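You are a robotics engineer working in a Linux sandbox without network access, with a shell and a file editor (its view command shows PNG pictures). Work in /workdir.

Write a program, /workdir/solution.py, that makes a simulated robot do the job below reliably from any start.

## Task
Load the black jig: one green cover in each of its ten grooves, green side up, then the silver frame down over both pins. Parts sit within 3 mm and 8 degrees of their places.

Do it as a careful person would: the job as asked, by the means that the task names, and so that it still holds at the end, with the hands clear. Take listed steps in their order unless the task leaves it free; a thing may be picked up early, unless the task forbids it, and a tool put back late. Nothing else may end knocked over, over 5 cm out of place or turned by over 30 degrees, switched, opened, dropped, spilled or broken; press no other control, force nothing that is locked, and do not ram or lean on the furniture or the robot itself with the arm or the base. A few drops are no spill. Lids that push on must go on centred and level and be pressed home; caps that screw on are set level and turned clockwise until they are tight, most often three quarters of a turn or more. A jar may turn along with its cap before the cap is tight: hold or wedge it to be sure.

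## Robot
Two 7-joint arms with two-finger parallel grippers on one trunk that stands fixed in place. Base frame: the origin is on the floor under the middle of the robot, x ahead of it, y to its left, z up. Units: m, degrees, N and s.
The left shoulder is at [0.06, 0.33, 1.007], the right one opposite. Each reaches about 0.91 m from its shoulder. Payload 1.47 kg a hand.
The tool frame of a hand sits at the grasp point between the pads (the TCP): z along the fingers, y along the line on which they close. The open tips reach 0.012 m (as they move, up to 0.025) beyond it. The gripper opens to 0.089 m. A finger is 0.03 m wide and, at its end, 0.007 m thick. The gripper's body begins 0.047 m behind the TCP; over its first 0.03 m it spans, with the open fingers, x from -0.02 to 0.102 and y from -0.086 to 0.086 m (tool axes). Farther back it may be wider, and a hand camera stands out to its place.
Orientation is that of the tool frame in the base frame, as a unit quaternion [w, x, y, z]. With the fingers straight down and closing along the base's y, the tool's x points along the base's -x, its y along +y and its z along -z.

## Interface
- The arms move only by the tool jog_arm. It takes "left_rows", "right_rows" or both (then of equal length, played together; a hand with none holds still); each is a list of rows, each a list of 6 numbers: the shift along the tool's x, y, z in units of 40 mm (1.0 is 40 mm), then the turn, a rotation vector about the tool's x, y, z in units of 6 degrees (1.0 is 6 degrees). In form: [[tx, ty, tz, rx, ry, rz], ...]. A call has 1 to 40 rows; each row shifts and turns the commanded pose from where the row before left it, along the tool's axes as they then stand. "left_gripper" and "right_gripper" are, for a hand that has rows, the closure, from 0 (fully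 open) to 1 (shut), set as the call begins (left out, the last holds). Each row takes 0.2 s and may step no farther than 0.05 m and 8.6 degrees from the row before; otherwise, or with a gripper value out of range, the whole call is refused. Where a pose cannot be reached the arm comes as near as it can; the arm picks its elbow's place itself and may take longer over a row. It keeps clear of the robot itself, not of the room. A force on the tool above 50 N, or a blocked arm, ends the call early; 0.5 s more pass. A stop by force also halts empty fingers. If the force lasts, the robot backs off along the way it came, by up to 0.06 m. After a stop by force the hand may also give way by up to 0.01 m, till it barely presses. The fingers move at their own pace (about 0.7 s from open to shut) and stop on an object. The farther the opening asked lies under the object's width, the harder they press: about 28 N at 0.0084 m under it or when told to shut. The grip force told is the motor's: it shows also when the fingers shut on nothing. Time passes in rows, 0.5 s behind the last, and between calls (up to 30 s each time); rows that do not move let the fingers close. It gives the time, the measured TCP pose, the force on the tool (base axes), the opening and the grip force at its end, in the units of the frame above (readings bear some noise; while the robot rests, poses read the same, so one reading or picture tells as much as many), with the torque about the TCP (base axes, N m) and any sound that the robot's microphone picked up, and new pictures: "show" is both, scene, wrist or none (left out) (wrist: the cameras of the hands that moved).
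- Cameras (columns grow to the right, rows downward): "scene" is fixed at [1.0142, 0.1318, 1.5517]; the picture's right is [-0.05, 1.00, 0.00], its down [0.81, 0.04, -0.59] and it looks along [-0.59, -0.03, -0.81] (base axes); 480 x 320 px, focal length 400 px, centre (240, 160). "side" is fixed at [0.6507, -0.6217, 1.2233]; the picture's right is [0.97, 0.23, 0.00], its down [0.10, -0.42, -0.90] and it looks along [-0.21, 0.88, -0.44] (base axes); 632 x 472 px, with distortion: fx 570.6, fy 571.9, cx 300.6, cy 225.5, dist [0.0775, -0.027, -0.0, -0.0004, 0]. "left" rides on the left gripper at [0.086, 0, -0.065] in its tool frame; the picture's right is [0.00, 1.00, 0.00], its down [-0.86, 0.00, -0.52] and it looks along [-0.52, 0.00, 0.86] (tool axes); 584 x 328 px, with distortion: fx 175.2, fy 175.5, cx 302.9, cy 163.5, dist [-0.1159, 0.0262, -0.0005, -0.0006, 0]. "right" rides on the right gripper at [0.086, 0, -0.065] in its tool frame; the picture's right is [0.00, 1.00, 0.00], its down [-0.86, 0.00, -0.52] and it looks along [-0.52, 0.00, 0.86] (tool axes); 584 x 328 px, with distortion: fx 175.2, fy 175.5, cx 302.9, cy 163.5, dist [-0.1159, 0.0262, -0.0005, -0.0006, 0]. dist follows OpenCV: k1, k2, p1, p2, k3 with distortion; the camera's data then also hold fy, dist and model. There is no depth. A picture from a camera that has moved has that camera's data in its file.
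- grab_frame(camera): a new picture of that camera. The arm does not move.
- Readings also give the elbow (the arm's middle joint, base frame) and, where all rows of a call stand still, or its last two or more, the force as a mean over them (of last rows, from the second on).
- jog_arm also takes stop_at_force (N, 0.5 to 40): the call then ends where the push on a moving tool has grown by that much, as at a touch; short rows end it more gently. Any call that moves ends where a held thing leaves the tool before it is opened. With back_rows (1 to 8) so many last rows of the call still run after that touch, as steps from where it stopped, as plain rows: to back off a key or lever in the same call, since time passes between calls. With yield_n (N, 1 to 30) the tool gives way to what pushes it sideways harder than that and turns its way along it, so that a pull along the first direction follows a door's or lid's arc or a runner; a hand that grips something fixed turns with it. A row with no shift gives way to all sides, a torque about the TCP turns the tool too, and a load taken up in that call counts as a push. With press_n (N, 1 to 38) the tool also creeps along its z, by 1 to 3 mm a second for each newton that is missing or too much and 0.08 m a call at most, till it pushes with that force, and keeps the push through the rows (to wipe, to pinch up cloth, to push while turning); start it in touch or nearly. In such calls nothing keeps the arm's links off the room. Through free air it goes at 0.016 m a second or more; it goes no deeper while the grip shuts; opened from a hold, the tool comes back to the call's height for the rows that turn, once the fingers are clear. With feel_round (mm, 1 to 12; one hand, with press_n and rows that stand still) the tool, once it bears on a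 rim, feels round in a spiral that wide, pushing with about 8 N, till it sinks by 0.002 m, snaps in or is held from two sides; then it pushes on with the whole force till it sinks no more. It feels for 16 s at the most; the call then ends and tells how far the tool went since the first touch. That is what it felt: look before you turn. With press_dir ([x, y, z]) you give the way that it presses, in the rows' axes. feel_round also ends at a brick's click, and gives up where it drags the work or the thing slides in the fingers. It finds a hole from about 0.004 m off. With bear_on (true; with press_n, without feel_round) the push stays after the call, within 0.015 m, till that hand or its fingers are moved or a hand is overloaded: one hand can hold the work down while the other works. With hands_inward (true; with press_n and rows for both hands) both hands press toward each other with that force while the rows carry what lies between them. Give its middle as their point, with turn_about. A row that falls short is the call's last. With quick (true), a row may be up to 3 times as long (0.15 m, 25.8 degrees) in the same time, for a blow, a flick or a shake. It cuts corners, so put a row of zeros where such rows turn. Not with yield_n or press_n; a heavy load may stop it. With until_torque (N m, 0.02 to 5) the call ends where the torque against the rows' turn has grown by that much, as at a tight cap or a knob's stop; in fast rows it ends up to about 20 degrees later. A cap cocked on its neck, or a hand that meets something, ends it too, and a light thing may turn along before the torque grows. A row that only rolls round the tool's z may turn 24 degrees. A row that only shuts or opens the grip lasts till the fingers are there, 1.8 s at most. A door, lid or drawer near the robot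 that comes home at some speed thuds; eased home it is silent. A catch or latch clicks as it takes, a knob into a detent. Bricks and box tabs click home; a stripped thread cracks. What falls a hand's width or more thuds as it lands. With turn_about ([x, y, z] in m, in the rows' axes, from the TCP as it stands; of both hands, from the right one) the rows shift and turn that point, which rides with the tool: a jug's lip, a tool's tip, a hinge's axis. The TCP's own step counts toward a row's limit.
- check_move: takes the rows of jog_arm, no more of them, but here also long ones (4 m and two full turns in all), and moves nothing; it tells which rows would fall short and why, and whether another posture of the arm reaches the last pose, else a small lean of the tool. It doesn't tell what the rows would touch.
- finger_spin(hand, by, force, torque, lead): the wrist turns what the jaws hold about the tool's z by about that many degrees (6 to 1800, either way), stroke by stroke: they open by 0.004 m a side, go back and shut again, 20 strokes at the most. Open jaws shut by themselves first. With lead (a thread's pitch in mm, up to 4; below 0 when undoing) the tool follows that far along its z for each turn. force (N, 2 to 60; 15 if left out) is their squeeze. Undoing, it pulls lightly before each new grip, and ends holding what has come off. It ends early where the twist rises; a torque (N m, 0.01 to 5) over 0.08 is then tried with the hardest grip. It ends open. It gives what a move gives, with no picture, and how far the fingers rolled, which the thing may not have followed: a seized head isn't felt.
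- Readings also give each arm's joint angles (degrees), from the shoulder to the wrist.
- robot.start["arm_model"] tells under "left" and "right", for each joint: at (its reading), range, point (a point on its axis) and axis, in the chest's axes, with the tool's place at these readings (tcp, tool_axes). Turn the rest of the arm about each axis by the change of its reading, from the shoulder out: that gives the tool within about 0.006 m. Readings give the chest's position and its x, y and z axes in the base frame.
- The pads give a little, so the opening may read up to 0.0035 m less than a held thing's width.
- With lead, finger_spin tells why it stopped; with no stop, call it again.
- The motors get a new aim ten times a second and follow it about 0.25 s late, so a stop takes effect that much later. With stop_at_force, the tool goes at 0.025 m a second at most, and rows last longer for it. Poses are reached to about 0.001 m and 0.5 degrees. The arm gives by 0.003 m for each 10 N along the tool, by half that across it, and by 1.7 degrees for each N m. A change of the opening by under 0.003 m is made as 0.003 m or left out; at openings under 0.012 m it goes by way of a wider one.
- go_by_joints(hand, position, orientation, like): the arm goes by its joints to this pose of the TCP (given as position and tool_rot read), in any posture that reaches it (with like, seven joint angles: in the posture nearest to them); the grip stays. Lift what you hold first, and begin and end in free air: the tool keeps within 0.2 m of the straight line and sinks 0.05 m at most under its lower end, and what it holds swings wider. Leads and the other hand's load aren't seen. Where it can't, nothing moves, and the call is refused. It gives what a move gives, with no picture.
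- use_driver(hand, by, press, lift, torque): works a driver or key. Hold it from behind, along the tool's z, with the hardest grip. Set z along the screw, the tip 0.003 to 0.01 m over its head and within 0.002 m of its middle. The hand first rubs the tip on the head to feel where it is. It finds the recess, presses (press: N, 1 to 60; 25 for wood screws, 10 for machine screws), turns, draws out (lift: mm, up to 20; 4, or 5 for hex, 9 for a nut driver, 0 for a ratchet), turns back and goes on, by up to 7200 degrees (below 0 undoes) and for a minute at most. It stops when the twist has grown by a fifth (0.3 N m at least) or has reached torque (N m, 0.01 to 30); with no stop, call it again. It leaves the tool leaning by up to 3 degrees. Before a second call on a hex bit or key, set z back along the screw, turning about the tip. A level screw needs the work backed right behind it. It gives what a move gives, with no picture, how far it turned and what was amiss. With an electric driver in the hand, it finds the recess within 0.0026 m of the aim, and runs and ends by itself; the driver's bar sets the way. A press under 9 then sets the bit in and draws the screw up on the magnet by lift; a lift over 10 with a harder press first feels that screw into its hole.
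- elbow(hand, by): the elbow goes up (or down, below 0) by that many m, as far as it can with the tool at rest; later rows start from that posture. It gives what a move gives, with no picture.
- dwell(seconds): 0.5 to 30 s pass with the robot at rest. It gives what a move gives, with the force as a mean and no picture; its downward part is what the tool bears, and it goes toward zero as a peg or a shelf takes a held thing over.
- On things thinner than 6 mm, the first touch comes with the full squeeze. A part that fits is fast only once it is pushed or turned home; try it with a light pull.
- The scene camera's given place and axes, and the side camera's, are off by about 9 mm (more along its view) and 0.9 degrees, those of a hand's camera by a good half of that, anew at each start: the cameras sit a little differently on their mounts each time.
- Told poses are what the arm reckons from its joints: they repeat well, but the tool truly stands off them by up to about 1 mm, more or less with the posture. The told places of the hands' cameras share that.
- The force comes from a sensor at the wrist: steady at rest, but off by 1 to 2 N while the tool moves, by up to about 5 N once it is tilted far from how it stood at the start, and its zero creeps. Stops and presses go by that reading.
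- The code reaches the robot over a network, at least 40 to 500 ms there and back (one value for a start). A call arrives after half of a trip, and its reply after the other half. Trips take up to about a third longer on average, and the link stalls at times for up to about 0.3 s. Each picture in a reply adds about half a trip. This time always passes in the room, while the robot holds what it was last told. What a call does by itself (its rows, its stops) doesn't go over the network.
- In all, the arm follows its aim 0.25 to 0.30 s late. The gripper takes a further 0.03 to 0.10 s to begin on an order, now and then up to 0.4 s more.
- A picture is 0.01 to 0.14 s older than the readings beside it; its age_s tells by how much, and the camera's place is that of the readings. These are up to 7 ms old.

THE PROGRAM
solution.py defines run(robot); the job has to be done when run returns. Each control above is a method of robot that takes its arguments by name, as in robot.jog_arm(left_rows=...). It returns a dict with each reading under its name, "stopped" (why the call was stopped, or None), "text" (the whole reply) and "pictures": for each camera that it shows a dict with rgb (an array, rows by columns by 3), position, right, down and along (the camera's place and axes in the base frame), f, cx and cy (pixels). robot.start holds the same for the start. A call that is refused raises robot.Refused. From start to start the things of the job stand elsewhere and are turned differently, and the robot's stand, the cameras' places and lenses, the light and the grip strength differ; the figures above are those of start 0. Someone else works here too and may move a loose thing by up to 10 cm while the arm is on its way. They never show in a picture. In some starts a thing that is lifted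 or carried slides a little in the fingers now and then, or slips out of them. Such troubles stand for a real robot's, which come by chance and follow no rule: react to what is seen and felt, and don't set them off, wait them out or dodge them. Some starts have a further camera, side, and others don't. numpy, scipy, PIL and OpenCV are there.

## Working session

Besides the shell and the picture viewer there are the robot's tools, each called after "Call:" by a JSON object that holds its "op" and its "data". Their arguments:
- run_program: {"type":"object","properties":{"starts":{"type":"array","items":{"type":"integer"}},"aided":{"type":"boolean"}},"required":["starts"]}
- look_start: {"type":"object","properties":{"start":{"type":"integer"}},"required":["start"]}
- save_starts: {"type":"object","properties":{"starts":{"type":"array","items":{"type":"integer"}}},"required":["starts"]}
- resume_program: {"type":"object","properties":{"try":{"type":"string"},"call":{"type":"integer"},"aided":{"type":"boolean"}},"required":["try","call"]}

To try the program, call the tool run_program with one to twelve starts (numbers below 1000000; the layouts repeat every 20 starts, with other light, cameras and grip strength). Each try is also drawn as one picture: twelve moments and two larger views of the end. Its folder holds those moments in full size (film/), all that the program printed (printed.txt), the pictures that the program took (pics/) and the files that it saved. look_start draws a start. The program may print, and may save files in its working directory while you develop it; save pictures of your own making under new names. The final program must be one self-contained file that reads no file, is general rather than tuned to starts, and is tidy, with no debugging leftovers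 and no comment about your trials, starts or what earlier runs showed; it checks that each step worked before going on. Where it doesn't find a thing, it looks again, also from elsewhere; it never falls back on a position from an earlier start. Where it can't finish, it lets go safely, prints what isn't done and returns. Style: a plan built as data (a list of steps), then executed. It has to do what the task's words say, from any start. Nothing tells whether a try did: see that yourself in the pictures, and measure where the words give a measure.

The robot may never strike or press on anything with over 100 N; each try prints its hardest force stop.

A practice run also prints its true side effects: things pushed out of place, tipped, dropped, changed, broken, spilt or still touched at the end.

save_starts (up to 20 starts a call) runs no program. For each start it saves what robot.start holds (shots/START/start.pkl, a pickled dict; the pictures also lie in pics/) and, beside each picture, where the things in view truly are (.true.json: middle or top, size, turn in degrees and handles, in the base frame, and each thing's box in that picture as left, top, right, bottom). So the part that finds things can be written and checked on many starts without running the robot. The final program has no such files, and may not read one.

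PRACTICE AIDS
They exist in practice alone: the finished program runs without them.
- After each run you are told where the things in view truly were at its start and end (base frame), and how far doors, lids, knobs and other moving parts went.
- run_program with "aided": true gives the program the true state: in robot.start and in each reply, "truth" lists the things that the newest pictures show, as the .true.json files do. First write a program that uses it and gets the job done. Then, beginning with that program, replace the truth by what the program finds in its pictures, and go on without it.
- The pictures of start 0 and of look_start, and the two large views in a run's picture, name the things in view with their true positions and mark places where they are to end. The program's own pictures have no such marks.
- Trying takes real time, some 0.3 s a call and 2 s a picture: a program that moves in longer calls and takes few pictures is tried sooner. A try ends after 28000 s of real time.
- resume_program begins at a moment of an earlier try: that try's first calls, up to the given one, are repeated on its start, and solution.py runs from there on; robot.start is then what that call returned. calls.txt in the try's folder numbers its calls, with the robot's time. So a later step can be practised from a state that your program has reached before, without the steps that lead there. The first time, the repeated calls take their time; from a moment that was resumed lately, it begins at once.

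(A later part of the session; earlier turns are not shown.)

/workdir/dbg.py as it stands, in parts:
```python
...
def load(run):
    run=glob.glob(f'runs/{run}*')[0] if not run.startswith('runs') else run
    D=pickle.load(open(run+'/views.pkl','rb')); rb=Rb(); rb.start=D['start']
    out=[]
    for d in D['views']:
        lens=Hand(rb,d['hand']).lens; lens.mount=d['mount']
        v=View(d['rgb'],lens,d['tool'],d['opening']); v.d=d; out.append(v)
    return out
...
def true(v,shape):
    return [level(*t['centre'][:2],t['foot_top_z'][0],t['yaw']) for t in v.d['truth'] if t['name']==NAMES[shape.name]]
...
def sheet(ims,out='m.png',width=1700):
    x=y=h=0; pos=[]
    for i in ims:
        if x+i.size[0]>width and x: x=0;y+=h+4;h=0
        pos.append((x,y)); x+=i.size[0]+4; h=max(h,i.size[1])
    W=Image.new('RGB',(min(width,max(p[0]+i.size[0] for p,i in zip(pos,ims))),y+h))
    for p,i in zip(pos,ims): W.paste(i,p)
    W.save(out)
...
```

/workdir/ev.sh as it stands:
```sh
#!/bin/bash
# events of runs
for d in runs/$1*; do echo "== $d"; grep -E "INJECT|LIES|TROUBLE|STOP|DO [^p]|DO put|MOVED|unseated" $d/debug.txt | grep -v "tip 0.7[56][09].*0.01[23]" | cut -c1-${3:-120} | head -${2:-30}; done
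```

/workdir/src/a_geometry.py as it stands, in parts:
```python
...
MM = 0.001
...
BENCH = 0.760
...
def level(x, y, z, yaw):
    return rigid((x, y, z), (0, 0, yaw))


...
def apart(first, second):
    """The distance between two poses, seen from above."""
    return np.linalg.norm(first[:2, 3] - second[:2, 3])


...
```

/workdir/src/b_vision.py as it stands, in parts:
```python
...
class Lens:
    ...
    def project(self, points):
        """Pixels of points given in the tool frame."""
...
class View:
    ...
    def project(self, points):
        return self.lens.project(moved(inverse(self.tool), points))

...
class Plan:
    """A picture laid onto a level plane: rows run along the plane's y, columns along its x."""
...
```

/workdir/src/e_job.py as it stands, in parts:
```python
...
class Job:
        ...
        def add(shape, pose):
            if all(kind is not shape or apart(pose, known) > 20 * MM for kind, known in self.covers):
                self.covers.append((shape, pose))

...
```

Call:
{"op": "run_program", "data": {"starts": [61,62,63,64,65,66,67,68,69,70,71,72]}}

```text
start 61: the program ran to its end; ended at 1476 s after 661 calls; force stops 0; side effects: none; picture: runs/029_start61/film.png
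truly, at the start (base frame, m): black grooved jig middle [0.62, 0.224, 0.777], turned 177.0 degrees; green cover middle [0.59, 0.139, 0.774], turned -3.0 degrees; green cover middle [0.586, 0.099, 0.774], turned -1.0 degrees; green cover middle [0.584, 0.059, 0.774], turned -1.0 degrees; green cover middle [0.582, 0.018, 0.774], turned -3.0 degrees; green cover middle [0.579, -0.022, 0.774], turned -6.0 degrees; green cover middle [0.578, -0.062, 0.774], turned -3.0 degrees; green cover middle [0.575, -0.102, 0.774], turned -1.0 degrees; green cover middle [0.573, -0.141, 0.774], turned -4.0 degrees; green cover middle [0.571, -0.181, 0.774], turned -5.0 degrees; green cover middle [0.569, -0.222, 0.774], turned -6.0 degrees; hold-down frame middle [0.722, -0.165, 0.764], turned -63.0 degrees; ribbed cover rest middle [0.579, -0.041, 0.766], turned -94.0 degrees
truly, at the end (base frame, m): black grooved jig middle [0.62, 0.224, 0.777], turned 177.0 degrees; green cover middle [0.687, 0.219, 0.776], turned -93.0 degrees; green cover middle [0.672, 0.22, 0.776], turned -93.0 degrees; green cover middle [0.657, 0.222, 0.776], turned -94.0 degrees; green cover middle [0.642, 0.223, 0.776], turned -93.0 degrees; green cover middle [0.588, 0.119, 0.766], turned -75.0 degrees; green cover middle [0.628, 0.224, 0.776], turned -93.0 degrees; green cover middle [0.568, 0.226, 0.776], turned -93.0 degrees; green cover middle [0.583, 0.225, 0.776], turned -93.0 degrees; green cover middle [0.613, 0.225, 0.776], turned -93.0 degrees; green cover middle [0.598, 0.225, 0.776], turned -93.0 degrees; hold-down frame middle [0.722, -0.165, 0.764], turned -63.0 degrees
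truly, parts that move: roller wheel turns from 0 (shut) to 360 (open) degrees: 0.4 at the start, 0.4 to 0.4 on the way, 0.4 at the end; press ram slides from 0 (shut) to 28 (open) mm: 0 at the start, 0 to 0 on the way, 0 at the end; press lever turns from 0 (shut) to 80 (open) degrees: -0 at the start, -0 to -0 on the way, -0 at the end; clear key slides from 0 (shut) to 2 (open) mm: -0 at the start, -0 to -0 on the way, -0 at the end
seat cover 5: the left hand was stopped (stopped in row 9 (left hand): the held thing left the tool; the commanded pose is now the measured one)
seat cover 6: the left hand did not get where it was sent
seat cover 6: the left hand was stopped (stopped in row 7 (left hand): the held thing left the tool; the commanded pose is now the measured one)
seat cover 10: there is no room to push the cover
seat cover 10: the fingers met something on their way to the cover
seat cover 10: the fingers met something on their way to the cover
seat cover 10: the fingers met something on their way to the cover
seat cover 10: the fingers met something on their way to the cover
seat cover 10: the fingers met something on their way to the cover
seat cover 10: the fingers met something on their way to the cover
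seat cover 10: the fingers met something on their way to the cover
seat cover 10: there is no room to push the cover
seat cover 10: the fingers met something on their way to the cover
seat cover 10: the fingers met something on their way to the cover
seat cover 10: the fingers met something on their way to the cover
seat cover 10: the fingers met something on their way to the cover
seat cover 10: the fingers met something on their way to the cover
seat cover 10: the fingers met something on their way to the cover
seat cover 10: the fingers met something on their way to the cover
Not done: seat cover 10; check all ten covers; put the frame over the pins; take the hands clear

start 62: the program ran to its end; ended at 702 s after 348 calls; force stops 0; side effects: none; picture: runs/029_start62/film.png
truly, at the start (base frame, m): black grooved jig middle [0.65, 0.08, 0.777], turned -90.0 degrees; green cover middle [0.51, 0.171, 0.774], turned 5.0 degrees; green cover middle [0.512, 0.131, 0.774], turned 7.0 degrees; green cover middle [0.515, 0.091, 0.774], turned 7.0 degrees; green cover middle [0.52, 0.05, 0.774], turned 5.0 degrees; green cover middle [0.523, 0.01, 0.774], turned 3.0 degrees; green cover middle [0.527, -0.03, 0.774], turned 5.0 degrees; green cover middle [0.53, -0.07, 0.774], turned 8.0 degrees; green cover middle [0.533, -0.109, 0.774], turned 5.0 degrees; green cover middle [0.537, -0.149, 0.774], turned 3.0 degrees; green cover middle [0.541, -0.189, 0.774], turned 3.0 degrees; hold-down frame middle [0.674, -0.18, 0.764], turned -60.0 degrees; ribbed cover rest middle [0.525, -0.01, 0.766], turned -85.0 degrees; plastic cover middle [0.748, 0.33, 0.776], turned -90.0 degrees; plastic cover middle [0.763, 0.33, 0.776], turned -90.0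 degrees; plastic cover middle [0.778, 0.33, 0.776], turned -90.0 degrees
truly, at the end (base frame, m): black grooved jig middle [0.65, 0.08, 0.777], turned -90.0 degrees; green cover middle [0.65, 0.147, 0.776], turned 0.0 degrees; green cover middle [0.65, 0.132, 0.776], turned 0.0 degrees; green cover middle [0.65, 0.117, 0.776], turned -1.0 degrees; green cover middle [0.65, 0.102, 0.776], turned 0.0 degrees; green cover middle [0.65, 0.087, 0.776], turned 0.0 degrees; green cover middle [0.65, 0.072, 0.776], turned 0.0 degrees; green cover middle [0.651, 0.058, 0.776], turned -1.0 degrees; green cover middle [0.65, 0.043, 0.776], turned 0.0 degrees; green cover middle [0.652, 0.028, 0.776], turned 0.0 degrees; green cover middle [0.651, 0.014, 0.776], turned 0.0 degrees; hold-down frame middle [0.65, 0.08, 0.782], turned 90.0 degrees; plastic cover middle [0.749, 0.494, 0.776], turned -94.0 degrees
truly, parts that move: roller wheel turns from 0 (shut) to 360 (open) degrees: 0.4 at the start, 0.4 to 0.4 on the way, 0.4 at the end; press ram slides from 0 (shut) to 28 (open) mm: 0 at the start, 0 to 0 on the way, 0 at the end; press lever turns from 0 (shut) to 80 (open) degrees: -0 at the start, -0 to -0 on the way, -0 at the end; clear key slides from 0 (shut) to 2 (open) mm: -0 at the start, -0 to -0 on the way, -0 at the end
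seat cover 5: the left hand was stopped (stopped in row 5 (left hand): the held thing left the tool; the commanded pose is now the measured one)
Done: ten covers are seated and the frame is down over both pins.

start 63: the program ran to its end; ended at 808 s after 429 calls; force stops 0; side effects: none; picture: runs/029_start63/film.png
truly, at the start (base frame, m): black grooved jig middle [0.75, 0.23, 0.777], turned -90.0 degrees; green cover middle [0.635, 0.32, 0.774], turned 5.0 degrees; green cover middle [0.637, 0.28, 0.774], turned 7.0 degrees; green cover middle [0.64, 0.24, 0.774], turned 7.0 degrees; green cover middle [0.644, 0.199, 0.774], turned 4.0 degrees; green cover middle [0.646, 0.159, 0.774], turned 2.0 degrees; green cover middle [0.651, 0.119, 0.774], turned 4.0 degrees; green cover middle [0.653, 0.079, 0.774], turned 7.0 degrees; green cover middle [0.656, 0.041, 0.774], turned 4.0 degrees; green cover middle [0.659, 0.0, 0.774], turned 3.0 degrees; green cover middle [0.663, -0.04, 0.774], turned 2.0 degrees; hold-down frame middle [0.766, -0.036, 0.764], turned 95.0 degrees; ribbed cover rest middle [0.649, 0.14, 0.766], turned -86.0 degrees
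truly, at the end (base frame, m): black grooved jig middle [0.75, 0.23, 0.777], turned -90.0 degrees; green cover middle [0.75, 0.297, 0.776], turned 0.0 degrees; green cover middle [0.749, 0.282, 0.776], turned 0.0 degrees; green cover middle [0.75, 0.266, 0.776], turned 0.0 degrees; green cover middle [0.75, 0.252, 0.776], turned 0.0 degrees; green cover middle [0.75, 0.238, 0.776], turned 0.0 degrees; green cover middle [0.75, 0.223, 0.776], turned 0.0 degrees; green cover middle [0.75, 0.208, 0.776], turned 0.0 degrees; green cover middle [0.751, 0.192, 0.776], turned 0.0 degrees; green cover middle [0.751, 0.178, 0.776], turned 0.0 degrees; green cover middle [0.751, 0.163, 0.776], turned 1.0 degrees; hold-down frame middle [0.751, 0.23, 0.782], turned 90.0 degrees
truly, parts that move: press lever turns from 0 (shut) to 80 (open) degrees: -0 at the start, -0 to -0 on the way, -0 at the end; press ram slides from 0 (shut) to 28 (open) mm: 0 at the start, 0 to 0 on the way, 0 at the end; roller wheel turns from 0 (shut) to 360 (open) degrees: 0.4 at the start, 0.4 to 0.4 on the way, 0.4 at the end; plus-one key slides from 0 (shut) to 2 (open) mm: -0 at the start, -0 to -0 on the way, -0 at the end; clear key slides from 0 (shut) to 2 (open) mm: -0 at the start, -0 to -0 on the way, -0 at the end
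seat cover 2: the left hand was stopped (stopped in row 3 (left hand): the held thing left the tool; the commanded pose is now the measured one)
check all ten covers: the fingers met something on their way to the cover
Done: ten covers are seated and the frame is down over both pins.

start 64: the program ran to its end; ended at 625 s after 344 calls; force stops 0; side effects: none; picture: runs/029_start64/film.png
truly, at the start (base frame, m): black grooved jig middle [0.65, 0.08, 0.777], turned -90.0 degrees; green cover middle [0.559, 0.117, 0.774], turned -1.0 degrees; green cover middle [0.557, 0.077, 0.774], turned 1.0 degrees; green cover middle [0.556, 0.037, 0.774], turned 1.0 degrees; green cover middle [0.556, -0.004, 0.774], turned -1.0 degrees; green cover middle [0.555, -0.044, 0.774], turned -3.0 degrees; green cover middle [0.556, -0.085, 0.774], turned -1.0 degrees; green cover middle [0.554, -0.125, 0.774], turned 2.0 degrees; green cover middle [0.553, -0.163, 0.774], turned -1.0 degrees; green cover middle [0.553, -0.204, 0.774], turned -3.0 degrees; green cover middle [0.553, -0.245, 0.774], turned -3.0 degrees; hold-down frame middle [0.676, -0.148, 0.764], turned -115.0 degrees; plastic cover middle [0.748, 0.33, 0.776], turned -90.0 degrees; hand roller middle [0.76, 0.112, 0.772], turned -90.0 degrees; ribbed cover rest middle [0.555, -0.064, 0.766], turned -91.0 degrees; plastic cover middle [0.763, 0.33, 0.776], turned -90.0 degrees
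truly, at the end (base frame, m): black grooved jig middle [0.65, 0.08, 0.777], turned -90.0 degrees; green cover middle [0.65, 0.146, 0.776], turned 0.0 degrees; green cover middle [0.65, 0.132, 0.776], turned 0.0 degrees; green cover middle [0.651, 0.116, 0.776], turned 0.0 degrees; green cover middle [0.651, 0.102, 0.776], turned 0.0 degrees; green cover middle [0.65, 0.087, 0.776], turned 0.0 degrees; green cover middle [0.651, 0.072, 0.776], turned 0.0 degrees; green cover middle [0.65, 0.057, 0.776], turned 1.0 degrees; green cover middle [0.65, 0.043, 0.776], turned 0.0 degrees; green cover middle [0.649, 0.028, 0.776], turned 0.0 degrees; green cover middle [0.652, 0.013, 0.776], turned 0.0 degrees; hold-down frame middle [0.65, 0.079, 0.782], turned -90.0 degrees
truly, parts that move: roller wheel turns from 0 (shut) to 360 (open) degrees: 0.4 at the start, 0.4 to 0.4 on the way, 0.4 at the end; press ram slides from 0 (shut) to 28 (open) mm: 0 at the start, 0 to 0 on the way, 0 at the end; press lever turns from 0 (shut) to 80 (open) degrees: -0 at the start, -0 to -0 on the way, -0 at the end; clear key slides from 0 (shut) to 2 (open) mm: -0 at the start, -0 to -0 on the way, -0 at the end; plus-one key slides from 0 (shut) to 2 (open) mm: -0 at the start, -0 to -0 on the way, -0 at the end
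Done: ten covers are seated and the frame is down over both pins.

start 65: the program ran to its end; ended at 632 s after 355 calls; force stops 0; side effects: none; picture: runs/029_start65/film.png
truly, at the start (base frame, m): black grooved jig middle [0.678, 0.104, 0.777], turned -91.0 degrees; green cover middle [0.577, 0.111, 0.774], turned -1.0 degrees; green cover middle [0.575, 0.071, 0.774], turned 1.0 degrees; green cover middle [0.574, 0.031, 0.774], turned 2.0 degrees; green cover middle [0.574, -0.01, 0.774], turned -1.0 degrees; green cover middle [0.573, -0.05, 0.774], turned -3.0 degrees; green cover middle [0.573, -0.09, 0.774], turned -1.0 degrees; green cover middle [0.572, -0.13, 0.774], turned 2.0 degrees; green cover middle [0.571, -0.169, 0.774], turned -1.0 degrees; green cover middle [0.571, -0.209, 0.774], turned -3.0 degrees; green cover middle [0.571, -0.25, 0.774], turned -3.0 degrees; hold-down frame middle [0.703, -0.158, 0.764], turned 86.0 degrees; press lever middle [0.859, -0.22, 1.078], turned to -0.0 degrees (shut 0.0, open 80.0); ribbed cover rest middle [0.573, -0.07, 0.766], turned -91.0 degrees; press ram middle [0.87, -0.18, 0.875], slid to 0.0 (shut 0.0, open 0.028); plastic cover middle [0.748, 0.28, 0.776], turned -90.0 degrees
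truly, at the end (base frame, m): black grooved jig middle [0.678, 0.104, 0.777], turned -91.0 degrees; green cover middle [0.68, 0.17, 0.776], turned -1.0 degrees; green cover middle [0.68, 0.156, 0.776], turned -1.0 degrees; green cover middle [0.677, 0.141, 0.776], turned 0.0 degrees; green cover middle [0.679, 0.126, 0.776], turned 0.0 degrees; green cover middle [0.678, 0.111, 0.776], turned -2.0 degrees; green cover middle [0.678, 0.096, 0.776], turned 0.0 degrees; green cover middle [0.679, 0.081, 0.776], turned -1.0 degrees; green cover middle [0.677, 0.066, 0.776], turned -1.0 degrees; green cover middle [0.679, 0.052, 0.776], turned 0.0 degrees; green cover middle [0.679, 0.037, 0.776], turned -1.0 degrees; hold-down frame middle [0.678, 0.103, 0.782], turned 89.0 degrees
truly, parts that move: press lever turns from 0 (shut) to 80 (open) degrees: -0 at the start, -0 to -0 on the way, -0 at the end; press ram slides from 0 (shut) to 28 (open) mm: 0 at the start, 0 to 0 on the way, 0 at the end; roller wheel turns from 0 (shut) to 360 (open) degrees: 0.4 at the start, 0.4 to 0.4 on the way, 0.4 at the end; plus-one key slides from 0 (shut) to 2 (open) mm: -0 at the start, -0 to -0 on the way, -0 at the end; clear key slides from 0 (shut) to 2 (open) mm: -0 at the start, -0 to -0 on the way, -0 at the end; top small drawer unit drawer slides from 0 (shut) to 315 (open) mm: 0 at the start, 0 to 0 on the way, 0 at the end
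seat cover 6: the left hand was stopped (stopped in row 8 (left hand): the held thing left the tool; the commanded pose is now the measured one)
Done: ten covers are seated and the frame is down over both pins.

start 66: the program ran to its end; ended at 533 s after 310 calls; force stops 0; side effects: none; picture: runs/029_start66/film.png
truly, at the start (base frame, m): black grooved jig middle [0.75, 0.18, 0.777], turned -90.0 degrees; green cover middle [0.629, 0.281, 0.774], turned -2.0 degrees; green cover middle [0.626, 0.241, 0.774], turned 0.0 degrees; green cover middle [0.624, 0.201, 0.774], turned 0.0 degrees; green cover middle [0.623, 0.16, 0.774], turned -2.0 degrees; green cover middle [0.621, 0.12, 0.774], turned -5.0 degrees; green cover middle [0.621, 0.08, 0.774], turned -2.0 degrees; green cover middle [0.619, 0.04, 0.774], turned 0.0 degrees; green cover middle [0.618, 0.001, 0.774], turned -3.0 degrees; green cover middle [0.616, -0.039, 0.774], turned -4.0 degrees; green cover middle [0.615, -0.08, 0.774], turned -5.0 degrees; hold-down frame middle [0.745, -0.042, 0.764], turned -110.0 degrees; ribbed cover rest middle [0.621, 0.1, 0.766], turned -92.0 degrees
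truly, at the end (base frame, m): black grooved jig middle [0.75, 0.18, 0.777], turned -90.0 degrees; green cover middle [0.75, 0.246, 0.776], turned 0.0 degrees; green cover middle [0.75, 0.232, 0.776], turned 0.0 degrees; green cover middle [0.751, 0.217, 0.776], turned 1.0 degrees; green cover middle [0.75, 0.202, 0.776], turned -1.0 degrees; green cover middle [0.749, 0.187, 0.776], turned 0.0 degrees; green cover middle [0.751, 0.173, 0.776], turned -1.0 degrees; green cover middle [0.751, 0.157, 0.776], turned 0.0 degrees; green cover middle [0.751, 0.143, 0.776], turned -1.0 degrees; green cover middle [0.751, 0.128, 0.776], turned 0.0 degrees; green cover middle [0.751, 0.113, 0.776], turned 0.0 degrees; hold-down frame middle [0.751, 0.18, 0.782], turned -90.0 degrees
truly, parts that move: press lever turns from 0 (shut) to 80 (open) degrees: -0 at the start, -0 to -0 on the way, -0 at the end; roller wheel turns from 0 (shut) to 360 (open) degrees: 0.4 at the start, 0.4 to 0.4 on the way, 0.4 at the end; press ram slides from 0 (shut) to 28 (open) mm: 0 at the start, 0 to 0 on the way, 0 at the end; clear key slides from 0 (shut) to 2 (open) mm: -0 at the start, -0 to -0 on the way, -0 at the end; plus-one key slides from 0 (shut) to 2 (open) mm: -0 at the start, -0 to -0 on the way, -0 at the end
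Done: ten covers are seated and the frame is down over both pins.

start 67: the program ran to its end; ended at 1236 s after 577 calls; force stops 0; side effects: none; picture: runs/029_start67/film.png
truly, at the start (base frame, m): black grooved jig middle [0.65, 0.03, 0.777], turned -90.0 degrees; green cover middle [0.524, 0.075, 0.774], turned 5.0 degrees; green cover middle [0.525, 0.035, 0.774], turned 7.0 degrees; green cover middle [0.528, -0.005, 0.774], turned 7.0 degrees; green cover middle [0.532, -0.046, 0.774], turned 4.0 degrees; green cover middle [0.534, -0.086, 0.774], turned 2.0 degrees; green cover middle [0.539, -0.126, 0.774], turned 4.0 degrees; green cover middle [0.541, -0.166, 0.774], turned 7.0 degrees; green cover middle [0.544, -0.205, 0.774], turned 4.0 degrees; green cover middle [0.547, -0.245, 0.774], turned 2.0 degrees; green cover middle [0.551, -0.286, 0.774], turned 2.0 degrees; hold-down frame middle [0.696, -0.224, 0.764], turned -80.0 degrees; ribbed cover rest middle [0.537, -0.106, 0.766], turned -86.0 degrees; hand roller middle [0.76, 0.062, 0.772], turned -90.0 degrees; plastic cover middle [0.748, 0.28, 0.776], turned -90.0 degrees; press lever middle [0.859, -0.22, 1.078], turned to -0.0 degrees (shut 0.0, open 80.0)
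truly, at the end (base frame, m): black grooved jig middle [0.65, 0.03, 0.777], turned -90.0 degrees; green cover middle [0.651, 0.097, 0.776], turned 1.0 degrees; green cover middle [0.65, 0.082, 0.776], turned 0.0 degrees; green cover middle [0.65, 0.067, 0.776], turned 0.0 degrees; green cover middle [0.65, 0.052, 0.776], turned 0.0 degrees; green cover middle [0.649, 0.037, 0.776], turned 0.0 degrees; green cover middle [0.651, -0.037, 0.776], turned 0.0 degrees; green cover middle [0.65, 0.022, 0.776], turned 1.0 degrees; green cover middle [0.649, 0.008, 0.776], turned 0.0 degrees; green cover middle [0.651, -0.008, 0.776], turned 0.0 degrees; green cover middle [0.65, -0.022, 0.776], turned 1.0 degrees; hold-down frame middle [0.651, 0.03, 0.782], turned 90.0 degrees
truly, parts that move: press lever turns from 0 (shut) to 80 (open) degrees: -0 at the start, -0 to -0 on the way, -0 at the end; roller wheel turns from 0 (shut) to 360 (open) degrees: 0.4 at the start, 0.4 to 0.4 on the way, 0.4 at the end; press ram slides from 0 (shut) to 28 (open) mm: 0 at the start, 0 to 0 on the way, 0 at the end; clear key slides from 0 (shut) to 2 (open) mm: -0 at the start, -0 to -0 on the way, -0 at the end; plus-one key slides from 0 (shut) to 2 (open) mm: -0 at the start, -0 to -0 on the way, -0 at the end
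seat cover 6: the right hand was stopped (stopped in row 5 (right hand): the held thing left the tool; the commanded pose is now the measured one)
seat cover 10: the upturned cover is not in the fingers
seat cover 10: the left hand was stopped (stopped in row 3 (left hand): the held thing left the tool; the commanded pose is now the measured one)
seat cover 10: the left hand was stopped (stopped in row 9 (left hand): the held thing left the tool; the commanded pose is now the measured one)
seat cover 10: the left hand was stopped (stopped in row 13 (left hand): the held thing left the tool; the commanded pose is now the measured one)
Done: ten covers are seated and the frame is down over both pins.

start 68: the program ran to its end; ended at 553 s after 323 calls; force stops 0; side effects: none; picture: runs/029_start68/film.png
truly, at the start (base frame, m): black grooved jig middle [0.6, 0.23, 0.777], turned -90.0 degrees; green cover middle [0.492, 0.326, 0.774], turned -1.0 degrees; green cover middle [0.489, 0.286, 0.774], turned 1.0 degrees; green cover middle [0.488, 0.246, 0.774], turned 1.0 degrees; green cover middle [0.488, 0.205, 0.774], turned -2.0 degrees; green cover middle [0.486, 0.165, 0.774], turned -4.0 degrees; green cover middle [0.487, 0.125, 0.774], turned -2.0 degrees; green cover middle [0.485, 0.085, 0.774], turned 1.0 degrees; green cover middle [0.484, 0.046, 0.774], turned -2.0 degrees; green cover middle [0.483, 0.006, 0.774], turned -3.0 degrees; green cover middle [0.483, -0.035, 0.774], turned -4.0 degrees; hold-down frame middle [0.597, 0.016, 0.764], turned -89.0 degrees; press lever middle [0.809, -0.02, 1.078], turned to -0.0 degrees (shut 0.0, open 80.0); ribbed cover rest middle [0.487, 0.145, 0.766], turned -92.0 degrees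; plastic cover middle [0.698, 0.48, 0.776], turned -90.0 degrees; plastic cover middle [0.713, 0.481, 0.776], turned -90.0 degrees
truly, at the end (base frame, m): black grooved jig middle [0.6, 0.23, 0.777], turned -90.0 degrees; green cover middle [0.601, 0.297, 0.776], turned 0.0 degrees; green cover middle [0.6, 0.282, 0.776], turned 0.0 degrees; green cover middle [0.6, 0.267, 0.776], turned 0.0 degrees; green cover middle [0.599, 0.252, 0.776], turned 1.0 degrees; green cover middle [0.601, 0.238, 0.776], turned 0.0 degrees; green cover middle [0.6, 0.222, 0.776], turned 0.0 degrees; green cover middle [0.6, 0.208, 0.776], turned 0.0 degrees; green cover middle [0.6, 0.193, 0.776], turned 0.0 degrees; green cover middle [0.601, 0.178, 0.776], turned 0.0 degrees; green cover middle [0.6, 0.164, 0.776], turned 0.0 degrees; hold-down frame middle [0.6, 0.23, 0.782], turned -90.0 degrees; plastic cover middle [0.698, 0.48, 0.776], turned -90.0 degrees; plastic cover middle [0.713, 0.481, 0.776], turned -90.0 degrees; plastic cover middle [0.728, 0.481, 0.776], turned -90.0 degrees; plastic cover middle [0.743, 0.481, 0.776], turned -90.0 degrees
truly, parts that move: press lever turns from 0 (shut) to 80 (open) degrees: -0 at the start, -0 to -0 on the way, -0 at the end; press ram slides from 0 (shut) to 28 (open) mm: 0 at the start, 0 to 0 on the way, 0 at the end; roller wheel turns from 0 (shut) to 360 (open) degrees: 0.4 at the start, 0.4 to 0.4 on the way, 0.4 at the end; clear key slides from 0 (shut) to 2 (open) mm: -0 at the start, -0 to -0 on the way, -0 at the end; plus-one key slides from 0 (shut) to 2 (open) mm: -0 at the start, -0 to -0 on the way, -0 at the end; top small drawer unit drawer slides from 0 (shut) to 315 (open) mm: 0 at the start, 0 to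 0 on the way, 0 at the end
Done: ten covers are seated and the frame is down over both pins.

start 69: the program ran to its end; ended at 486 s after 302 calls; force stops 0; side effects: none; picture: runs/029_start69/film.png
truly, at the start (base frame, m): black grooved jig middle [0.627, 0.216, 0.777], turned -95.0 degrees; green cover middle [0.523, 0.394, 0.774], turned -7.0 degrees; green cover middle [0.517, 0.355, 0.774], turned -5.0 degrees; green cover middle [0.511, 0.315, 0.774], turned -5.0 degrees; green cover middle [0.507, 0.274, 0.774], turned -8.0 degrees; green cover middle [0.501, 0.235, 0.774], turned -10.0 degrees; green cover middle [0.498, 0.195, 0.774], turned -8.0 degrees; green cover middle [0.492, 0.155, 0.774], turned -5.0 degrees; green cover middle [0.487, 0.117, 0.774], turned -8.0 degrees; green cover middle [0.482, 0.077, 0.774], turned -9.0 degrees; green cover middle [0.477, 0.036, 0.774], turned -10.0 degrees; hold-down frame middle [0.643, -0.049, 0.764], turned 71.0 degrees; plastic cover middle [0.698, 0.48, 0.776], turned -90.0 degrees; plastic cover middle [0.713, 0.48, 0.776], turned -90.0 degrees; plastic cover middle [0.728, 0.48, 0.776], turned -90.0 degrees; ribbed cover rest middle [0.5, 0.215, 0.766], turned -98.0 degrees
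truly, at the end (base frame, m): black grooved jig middle [0.627, 0.216, 0.777], turned -95.0 degrees; green cover middle [0.635, 0.282, 0.776], turned -5.0 degrees; green cover middle [0.632, 0.267, 0.776], turned -5.0 degrees; green cover middle [0.631, 0.253, 0.776], turned -5.0 degrees; green cover middle [0.629, 0.238, 0.776], turned -6.0 degrees; green cover middle [0.628, 0.223, 0.776], turned -6.0 degrees; green cover middle [0.626, 0.208, 0.776], turned -6.0 degrees; green cover middle [0.625, 0.194, 0.776], turned -6.0 degrees; green cover middle [0.624, 0.179, 0.776], turned -5.0 degrees; green cover middle [0.623, 0.165, 0.776], turned -5.0 degrees; green cover middle [0.621, 0.149, 0.776], turned -5.0 degrees; hold-down frame middle [0.628, 0.216, 0.782], turned 84.0 degrees; ribbed cover rest middle [0.5, 0.215, 0.766], turned -98.0 degrees; plastic cover middle [0.698, 0.48, 0.776], turned -90.0 degrees; plastic cover middle [0.713, 0.48, 0.776], turned -90.0 degrees; plastic cover middle [0.728, 0.48, 0.776], turned -90.0 degrees
truly, parts that move: press lever turns from 0 (shut) to 80 (open) degrees: -0 at the start, -0 to -0 on the way, -0 at the end; press ram slides from 0 (shut) to 28 (open) mm: 0 at the start, 0 to 0 on the way, 0 at the end; roller wheel turns from 0 (shut) to 360 (open) degrees: 0.4 at the start, 0.4 to 0.4 on the way, 0.4 at the end; clear key slides from 0 (shut) to 2 (open) mm: -0 at the start, -0 to -0 on the way, -0 at the end; plus-one key slides from 0 (shut) to 2 (open) mm: -0 at the start, -0 to -0 on the way, -0 at the end
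Done: ten covers are seated and the frame is down over both pins.

start 70: the program ran to its end; ended at 666 s after 347 calls; force stops 0; side effects: none; picture: runs/029_start70/film.png
truly, at the start (base frame, m): black grooved jig middle [0.65, 0.13, 0.777], turned -90.0 degrees; green cover middle [0.522, 0.238, 0.774], turned 3.0 degrees; green cover middle [0.523, 0.198, 0.774], turned 5.0 degrees; green cover middle [0.524, 0.158, 0.774], turned 5.0 degrees; green cover middle [0.527, 0.117, 0.774], turned 3.0 degrees; green cover middle [0.529, 0.077, 0.774], turned 1.0 degrees; green cover middle [0.533, 0.037, 0.774], turned 3.0 degrees; green cover middle [0.534, -0.003, 0.774], turned 6.0 degrees; green cover middle [0.536, -0.042, 0.774], turned 3.0 degrees; green cover middle [0.538, -0.082, 0.774], turned 1.0 degrees; green cover middle [0.541, -0.123, 0.774], turned 1.0 degrees; hold-down frame middle [0.675, -0.118, 0.764], turned -62.0 degrees; ribbed cover rest middle [0.531, 0.057, 0.766], turned -87.0 degrees; hand roller middle [0.76, 0.162, 0.772], turned -90.0 degrees; roller wheel middle [0.76, 0.1, 0.775], turned to 0.4 degrees (shut 0.0, open 360.0); plastic cover middle [0.748, 0.38, 0.776], turned -90.0 degrees
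truly, at the end (base frame, m): black grooved jig middle [0.644, 0.226, 0.777], turned -89.0 degrees; green cover middle [0.643, 0.292, 0.776], turned 1.0 degrees; green cover middle [0.643, 0.278, 0.776], turned 1.0 degrees; green cover middle [0.645, 0.16, 0.776], turned 2.0 degrees; green cover middle [0.644, 0.263, 0.776], turned 1.0 degrees; green cover middle [0.644, 0.248, 0.776], turned 1.0 degrees; green cover middle [0.644, 0.233, 0.776], turned 2.0 degrees; green cover middle [0.645, 0.219, 0.776], turned 2.0 degrees; green cover middle [0.644, 0.204, 0.776], turned 1.0 degrees; green cover middle [0.645, 0.189, 0.776], turned 1.0 degrees; green cover middle [0.645, 0.174, 0.776], turned 2.0 degrees; hold-down frame middle [0.644, 0.225, 0.782], turned -89.0 degrees
truly, parts that move: roller wheel turns from 0 (shut) to 360 (open) degrees: 0.4 at the start, 0.4 to 0.4 on the way, 0.4 at the end; press lever turns from 0 (shut) to 80 (open) degrees: -0 at the start, -0 to -0 on the way, -0 at the end; press ram slides from 0 (shut) to 28 (open) mm: 0 at the start, 0 to 0 on the way, 0 at the end; plus-one key slides from 0 (shut) to 2 (open) mm: -0 at the start, -0 to -0 on the way, -0 at the end
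calibrate the left hand: the bench was not felt where it was seen
seat cover 3: the left hand was stopped (stopped in row 4 (left hand): the held thing left the tool; the commanded pose is now the measured one)
Done: ten covers are seated and the frame is down over both pins.

start 71: the program ran to its end; ended at 562 s after 302 calls; force stops 0; side effects: none; picture: runs/029_start71/film.png
truly, at the start (base frame, m): black grooved jig middle [0.7, 0.13, 0.777], turned -90.0 degrees; green cover middle [0.611, 0.201, 0.774], turned -4.0 degrees; green cover middle [0.607, 0.161, 0.774], turned -2.0 degrees; green cover middle [0.603, 0.121, 0.774], turned -2.0 degrees; green cover middle [0.601, 0.08, 0.774], turned -4.0 degrees; green cover middle [0.598, 0.04, 0.774], turned -7.0 degrees; green cover middle [0.596, 0.0, 0.774], turned -4.0 degrees; green cover middle [0.592, -0.04, 0.774], turned -2.0 degrees; green cover middle [0.589, -0.078, 0.774], turned -5.0 degrees; green cover middle [0.586, -0.119, 0.774], turned -6.0 degrees; green cover middle [0.584, -0.16, 0.774], turned -7.0 degrees; hold-down frame middle [0.702, -0.084, 0.764], turned -91.0 degrees; ribbed cover rest middle [0.597, 0.021, 0.766], turned -95.0 degrees; press lever middle [0.909, -0.12, 1.078], turned to -0.0 degrees (shut 0.0, open 80.0)
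truly, at the end (base frame, m): black grooved jig middle [0.7, 0.13, 0.777], turned -90.0 degrees; green cover middle [0.702, 0.197, 0.776], turned 0.0 degrees; green cover middle [0.701, 0.182, 0.776], turned 0.0 degrees; green cover middle [0.7, 0.167, 0.776], turned 0.0 degrees; green cover middle [0.701, 0.152, 0.776], turned -1.0 degrees; green cover middle [0.7, 0.137, 0.776], turned 0.0 degrees; green cover middle [0.7, 0.123, 0.776], turned 0.0 degrees; green cover middle [0.7, 0.108, 0.776], turned -1.0 degrees; green cover middle [0.701, 0.093, 0.776], turned 1.0 degrees; green cover middle [0.7, 0.078, 0.776], turned 0.0 degrees; green cover middle [0.7, 0.063, 0.776], turned -1.0 degrees; hold-down frame middle [0.701, 0.129, 0.782], turned -90.0 degrees
truly, parts that move: press lever turns from 0 (shut) to 80 (open) degrees: -0 at the start, -0 to -0 on the way, -0 at the end; roller wheel turns from 0 (shut) to 360 (open) degrees: 0.4 at the start, 0.4 to 0.4 on the way, 0.4 at the end; press ram slides from 0 (shut) to 28 (open) mm: 0 at the start, 0 to 0 on the way, 0 at the end; clear key slides from 0 (shut) to 2 (open) mm: -0 at the start, -0 to -0 on the way, -0 at the end
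Done: ten covers are seated and the frame is down over both pins.

start 72: the program ran to its end; ended at 561 s after 312 calls; force stops 0; side effects: none; picture: runs/029_start72/film.png
truly, at the start (base frame, m): black grooved jig middle [0.7, 0.03, 0.777], turned -90.0 degrees; green cover middle [0.601, 0.068, 0.774], turned 1.0 degrees; green cover middle [0.599, 0.028, 0.774], turned 3.0 degrees; green cover middle [0.6, -0.012, 0.774], turned 3.0 degrees; green cover middle [0.601, -0.053, 0.774], turned 0.0 degrees; green cover middle [0.601, -0.093, 0.774], turned -2.0 degrees; green cover middle [0.602, -0.134, 0.774], turned 0.0 degrees; green cover middle [0.602, -0.174, 0.774], turned 3.0 degrees; green cover middle [0.602, -0.213, 0.774], turned 0.0 degrees; green cover middle [0.603, -0.253, 0.774], turned -1.0 degrees; green cover middle [0.604, -0.294, 0.774], turned -2.0 degrees; hold-down frame middle [0.71, -0.2, 0.764], turned -90.0 degrees; ribbed cover rest middle [0.602, -0.113, 0.766], turned -90.0 degrees; hand roller middle [0.81, 0.062, 0.772], turned -90.0 degrees
truly, at the end (base frame, m): black grooved jig middle [0.7, 0.03, 0.777], turned -90.0 degrees; green cover middle [0.701, 0.096, 0.776], turned 0.0 degrees; green cover middle [0.7, 0.082, 0.776], turned 1.0 degrees; green cover middle [0.7, 0.067, 0.776], turned -1.0 degrees; green cover middle [0.7, 0.052, 0.776], turned 0.0 degrees; green cover middle [0.7, 0.037, 0.776], turned 0.0 degrees; green cover middle [0.701, 0.022, 0.776], turned 1.0 degrees; green cover middle [0.702, 0.007, 0.776], turned 0.0 degrees; green cover middle [0.7, -0.007, 0.776], turned 0.0 degrees; green cover middle [0.7, -0.022, 0.776], turned 0.0 degrees; green cover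 middle [0.699, -0.037, 0.776], turned -1.0 degrees; hold-down frame middle [0.7, 0.03, 0.782], turned -90.0 degrees
truly, parts that move: roller wheel turns from 0 (shut) to 360 (open) degrees: 0.4 at the start, 0.4 to 0.4 on the way, 0.4 at the end; press ram slides from 0 (shut) to 28 (open) mm: 0 at the start, 0 to 0 on the way, 0 at the end; press lever turns from 0 (shut) to 80 (open) degrees: -0 at the start, -0 to -0 on the way, -0 at the end; clear key slides from 0 (shut) to 2 (open) mm: -0 at the start, -0 to -0 on the way, -0 at the end; plus-one key slides from 0 (shut) to 2 (open) mm: -0 at the start, -0 to -0 on the way, -0 at the end; top small drawer unit drawer slides from 0 (shut) to 315 (open) mm: 0 at the start, 0 to 0 on the way, 0 at the end
Done: ten covers are seated and the frame is down over both pins.
```

```bash
cd /workdir; ./ev.sh 029_start61 44 135; grep -E "TRI cover" runs/029_start61/debug.txt | cut -c1-140 | head -8; cat > t20.py <<'E'
from dbg import *
V=load('029_start61')
c=level(0.588,0.119,0.764,-75)
idx=[i for i,v in enumerate(V) if v.d['by']=='look_at' and apart(v.tool,c)<0.04 and v.tool[2,3]<0.85][-3:]
print(idx)
ims=[]
for i in idx:
    v=V[i]; u,w=v.project(c[:3,3]).astype(int)
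    ims.append(Image.fromarray(cv2.resize(v.d['rgb'][max(0,w-80):w+80,max(0,u-95):u+95],None,fx=3,fy=3,interpolation=cv2.INTER_CUBIC)))
sheet(ims,width=1800)
E
python t20.py
```

```text
== runs/029_start61
[32s c8] STOP right [0.6669, -0.2089, 0.788] tip 0.76 [-0.1, -0.1, 0.6] 0.0136 stopped in row 11 (right hand): the force on the tool ch
[193s c91]    groove [0.67, 0.221] unseated 
[299s c147] STOP left [0.6136, 0.1717, 0.8301] tip 0.8023 [0.0, 0.9, 0.7] 0.0084 stopped in row 9 (left hand): the held thing left the 
[299s c147] TROUBLE the left hand was stopped (stopped in row 9 (left hand): the held thing left the tool; the commanded pose is now th
[355s c173]    groove [0.627, 0.224] unseated 
[377s c181]    groove [0.627, 0.224] unseated 
[377s c181] DO tidy_jig
[379s c183]    groove [0.628, 0.224] unseated 
[379s c183] DO rub_cover [0.629, 0.224, 0.773] 
[428s c201] TROUBLE the left hand did not get where it was sent
[480s c223] STOP left [0.5924, 0.0332, 0.83] tip 0.8021 [0.2, 0.6, 0.5] 0.0084 stopped in row 7 (left hand): the held thing left the to
[480s c223] TROUBLE the left hand was stopped (stopped in row 7 (left hand): the held thing left the tool; the commanded pose is now th
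[584s c278] STOP left [0.6017, -0.0333, 0.7996] tip 0.7717 [0.1, 0.4, 0.6] 0.0235 stopped in row 12 (left hand): the force on the tool 
[641s c314] DO make_room cover [0.591, 0.117, 0.772]
[654s c321] TROUBLE there is no room to push the cover
[691s c334] DO set_aside cover [0.586, 0.116, 0.772]
[702s c340] DO examine cover [0.589, 0.121, 0.76]
[725s c350] STOP left [0.5897, 0.1155, 0.8001] tip 0.7722 [-0.4, 0.8, 1.2] 0.0235 stopped in row 12 (left hand): the force on the tool 
[725s c350] TROUBLE the fingers met something on their way to the cover
[759s c362] DO set_aside cover [0.591, 0.112, 0.772]
[766s c365] DO examine cover [0.591, 0.112, 0.772]
[788s c375] STOP left [0.5893, 0.1165, 0.8001] tip 0.772 [-0.3, 0.7, 1.5] 0.0235 stopped in row 12 (left hand): the force on the tool c
[788s c375] TROUBLE the fingers met something on their way to the cover
[828s c392] STOP left [0.5944, 0.0999, 0.7997] tip 0.7718 [-0.4, 0.7, 1.0] 0.0244 stopped in row 13 (left hand): the force on the tool 
[828s c392] TROUBLE the fingers met something on their way to the cover
[852s c402] DO examine cover [0.586, 0.131, 0.772]
[875s c412] STOP left [0.5947, 0.0957, 0.8006] tip 0.7726 [-0.7, 0.2, 1.4] 0.0235 stopped in row 12 (left hand): the force on the tool 
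[875s c412] TROUBLE the fingers met something on their way to the cover
[895s c419] DO set_aside cover [0.589, 0.12, 0.772]
[918s c427] DO examine cover [0.589, 0.12, 0.772]
[941s c437] STOP left [0.5931, 0.1018, 0.8001] tip 0.772 [-0.7, 0.3, 1.3] 0.0244 stopped in row 13 (left hand): the force on the tool c
[941s c437] TROUBLE the fingers met something on their way to the cover
[965s c445] DO set_aside cover [0.589, 0.114, 0.772]
[979s c450] DO examine cover [0.589, 0.114, 0.772]
[1001s c460] STOP left [0.5932, 0.1007, 0.8002] tip 0.7722 [-0.8, 0.3, 1.5] 0.0244 stopped in row 12 (left hand): the force on the tool
[1001s c460] TROUBLE the fingers met something on their way to the cover
[1030s c473] DO examine cover [0.589, 0.117, 0.772]
[1053s c483] STOP left [0.5932, 0.1011, 0.7999] tip 0.7719 [-0.6, 0.6, 1.1] 0.0244 stopped in row 13 (left hand): the force on the tool
[1053s c483] TROUBLE the fingers met something on their way to the cover
[1073s c490] DO make_room cover [0.591, 0.117, 0.772]
[1086s c496] TROUBLE there is no room to push the cover
[1117s c507] DO set_aside cover [0.586, 0.116, 0.772]
[1123s c510] DO examine cover [0.586, 0.116, 0.772]
[1146s c520] STOP left [0.5863, 0.1284, 0.8002] tip 0.7722 [-0.9, 0.6, 1.3] 0.0241 stopped in row 12 (left hand): the force on the tool
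[654s c321] TRI cover 3 [0.0, 0.0, 0.0] [0.0, 0.0, -0.0] misfit 0.27 [0.5884, 0.1199, 0.7639] 104.9 tilt 1.7 
[715s c347] TRI cover 3 [-0.0, 0.0, -0.0] [-0.0, 0.0, -0.0] misfit 0.27 [0.5888, 0.1198, 0.765] -75.3 tilt 1.6 
[778s c372] TRI cover 3 [0.0, 0.0, 0.0] [0.0, 0.0, -0.0] misfit 0.24 [0.5885, 0.1198, 0.7648] -75.3 tilt 2.2 
[864s c409] TRI cover 3 [0.0, 0.0, 0.0] [0.0, 0.0, -0.0] misfit 0.41 [0.5887, 0.1198, 0.765] -75.1 tilt 0.6 
[931s c434] TRI cover 3 [0.0, 0.0, 0.0] [0.0, 0.0, -0.0] misfit 0.24 [0.5885, 0.1199, 0.764] -75.2 tilt 1.5 
[992s c457] TRI cover 3 [-0.0, 0.0, -0.0] [-0.0, 0.0, -0.0] misfit 0.25 [0.5887, 0.1196, 0.7646] -75.3 tilt 1.9 
[1043s c480] TRI cover 3 [0.0, 0.0, 0.0] [0.0, 0.0, -0.0] misfit 0.23 [0.5884, 0.1196, 0.7644] -75.2 tilt 0.9 
[1086s c496] TRI cover 3 [0.0, 0.0, 0.0] [0.0, 0.0, -0.0] misfit 0.25 [0.5887, 0.1198, 0.7648] 104.8 tilt 1.6 
[169, 170, 171]
```

View /workdir/m.png

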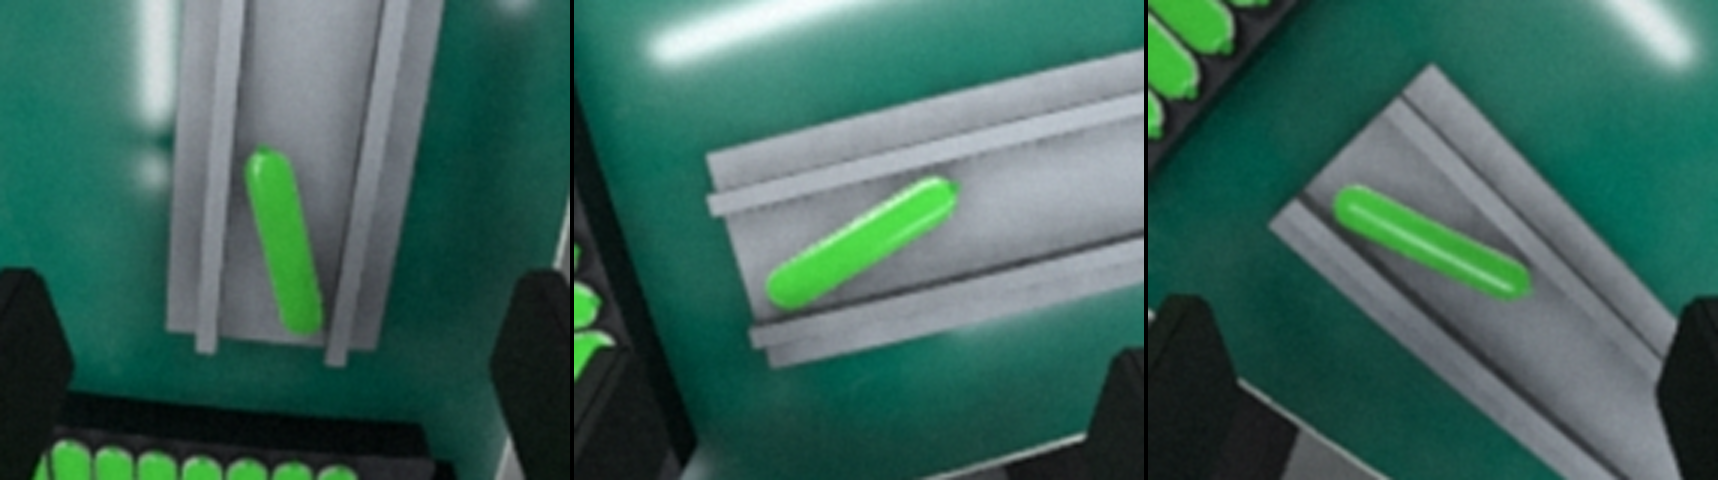

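```bash
cd /workdir && python - <<'E'
import json,glob
S=set()
for f in glob.glob('shots/*/pics/000_*.true.json'):
    for t in json.load(open(f))['things']:
        if 'rest' in t['name']: S.add((tuple(t['size']),tuple(t['foot_top_z'])))
print(S)
E
cat > t21.py <<'E'
from dbg import *
V=load('029_start61')
rest=level(0.579,-0.041,BENCH,86)
ims=[]
for i in (169,170):
  for z in (4,12):
    p=Plan(V[i],rest@level(0.16,0,z*MM,0),0.06,0.045,0.00015)
    g=np.clip(p.rgb,0,255).astype(np.uint8)
    for y in range(-40,41,10): g[int(300+y/0.15),::8]=(255,0,0)
    ims.append(Image.fromarray(g))
    prof=p.rgb[:,20:100,0].mean(1); d=np.abs(np.gradient(cv2.GaussianBlur(prof[:,None],(1,9),0)[:,0]))
    pk=[k for k in range(3,len(d)-3) if d[k]==d[max(0,k-6):k+7].max() and d[k]>0.9]
    print(i,z,[(round((k-300)*0.15,1),round(float(d[k]),1)) for k in pk])
sheet(ims,width=1700)
E
python t21.py; grep -h "MOVED ribbed" runs/*/debug.txt | head; ./ev.sh 029_start67 40 125
```

```text
{((0.396, 0.068, 0.012), (0.76, 0.772))}
169 4 [(-43.9, 3.1), (-35.1, 3.1), (-32.5, 1.9), (-28.2, 0.9), (-23.2, 3.0), (-17.4, 8.4), (-13.7, 2.2), (16.9, 3.8), (18.8, 7.7), (24.8, 3.4), (33.9, 7.6)]
169 12 [(-41.7, 3.2), (-32.9, 3.3), (-31.0, 1.8), (-26.8, 0.9), (-22.2, 3.0), (-16.6, 8.9), (-13.2, 2.2), (15.6, 3.7), (17.2, 7.8), (22.9, 3.5), (31.6, 8.1)]
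170 4 [(-33.4, 10.7), (-21.6, 5.6), (-15.8, 4.4), (-13.5, 1.1), (17.6, 4.5), (19.9, 7.2), (25.9, 1.0), (33.8, 3.2)]
170 12 [(-33.4, 11.4), (-27.8, 0.9), (-22.2, 6.0), (-16.6, 4.7), (-14.5, 1.2), (9.2, 0.9), (14.7, 4.6), (17.1, 7.5), (30.1, 3.5)]
== runs/029_start67
[298s c179] STOP right [0.5738, -0.0148, 0.8295] tip 0.8017 [0.1, -0.5, -0.4] 0.0083 stopped in row 5 (right hand): the held 
[298s c179] TROUBLE the right hand was stopped (stopped in row 5 (right hand): the held thing left the tool; the commanded po
[498s c276]    groove [0.65, -0.007] unseated 
[512s c282]    groove [0.65, -0.007] unseated 
[512s c282] DO tidy_jig
[514s c284]    groove [0.65, -0.007] unseated 
[514s c284] DO rub_cover [0.651, -0.005, 0.773] 
[656s c340] DO turn_over [0.562, -0.055, 0.772]
[671s c347] DO examine upturned cover [0.562, -0.055, 0.772]
[706s c361] STOP left [0.5727, -0.0517, 0.7963] tip 0.7697 [0.0, -0.7, 0.8] 0.0241 stopped in row 15 (left hand): the force o
[713s c367] TROUBLE the upturned cover is not in the fingers
[714s c368] STOP left [0.5707, -0.0511, 0.8186] tip 0.7921 [-0.3, -0.4, -0.3] 0.0083 stopped in row 3 (left hand): the held t
[714s c368] TROUBLE the left hand was stopped (stopped in row 3 (left hand): the held thing left the tool; the commanded pose
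[780s c394] DO turn_over [0.57, -0.054, 0.772]
[819s c399] DO examine upturned cover [0.57, -0.054, 0.772]
[860s c418] DO put_down [0.586, 0.349, 0.76]
[872s c422] DO examine upturned cover [0.586, 0.349, 0.76]
[904s c436] STOP left [0.5901, 0.3443, 0.8642] tip 0.8348 [-0.3, -0.4, 0.8] 0.0079 stopped in row 9 (left hand): the held thi
[904s c436] TROUBLE the left hand was stopped (stopped in row 9 (left hand): the held thing left the tool; the commanded pose
[982s c462] DO turn_over [0.595, 0.326, 0.772]
[1018s c467] DO examine upturned cover [0.595, 0.326, 0.772]
[1047s c482] DO put_down [0.601, 0.424, 0.76]
[1057s c486] DO examine upturned cover [0.601, 0.424, 0.76]
[1080s c496] STOP left [0.6145, 0.4112, 0.7891] tip 0.7601 [0.0, -0.6, -0.5] 0.0238 stopped in row 16 (left hand): the force 
[1093s c505] STOP left [0.6015, 0.4249, 0.8558] tip 0.8305 [-1.0, -1.2, 1.2] 0.0083 stopped in row 13 (left hand): the held t
[1093s c505] TROUBLE the left hand was stopped (stopped in row 13 (left hand): the held thing left the tool; the commanded po
```

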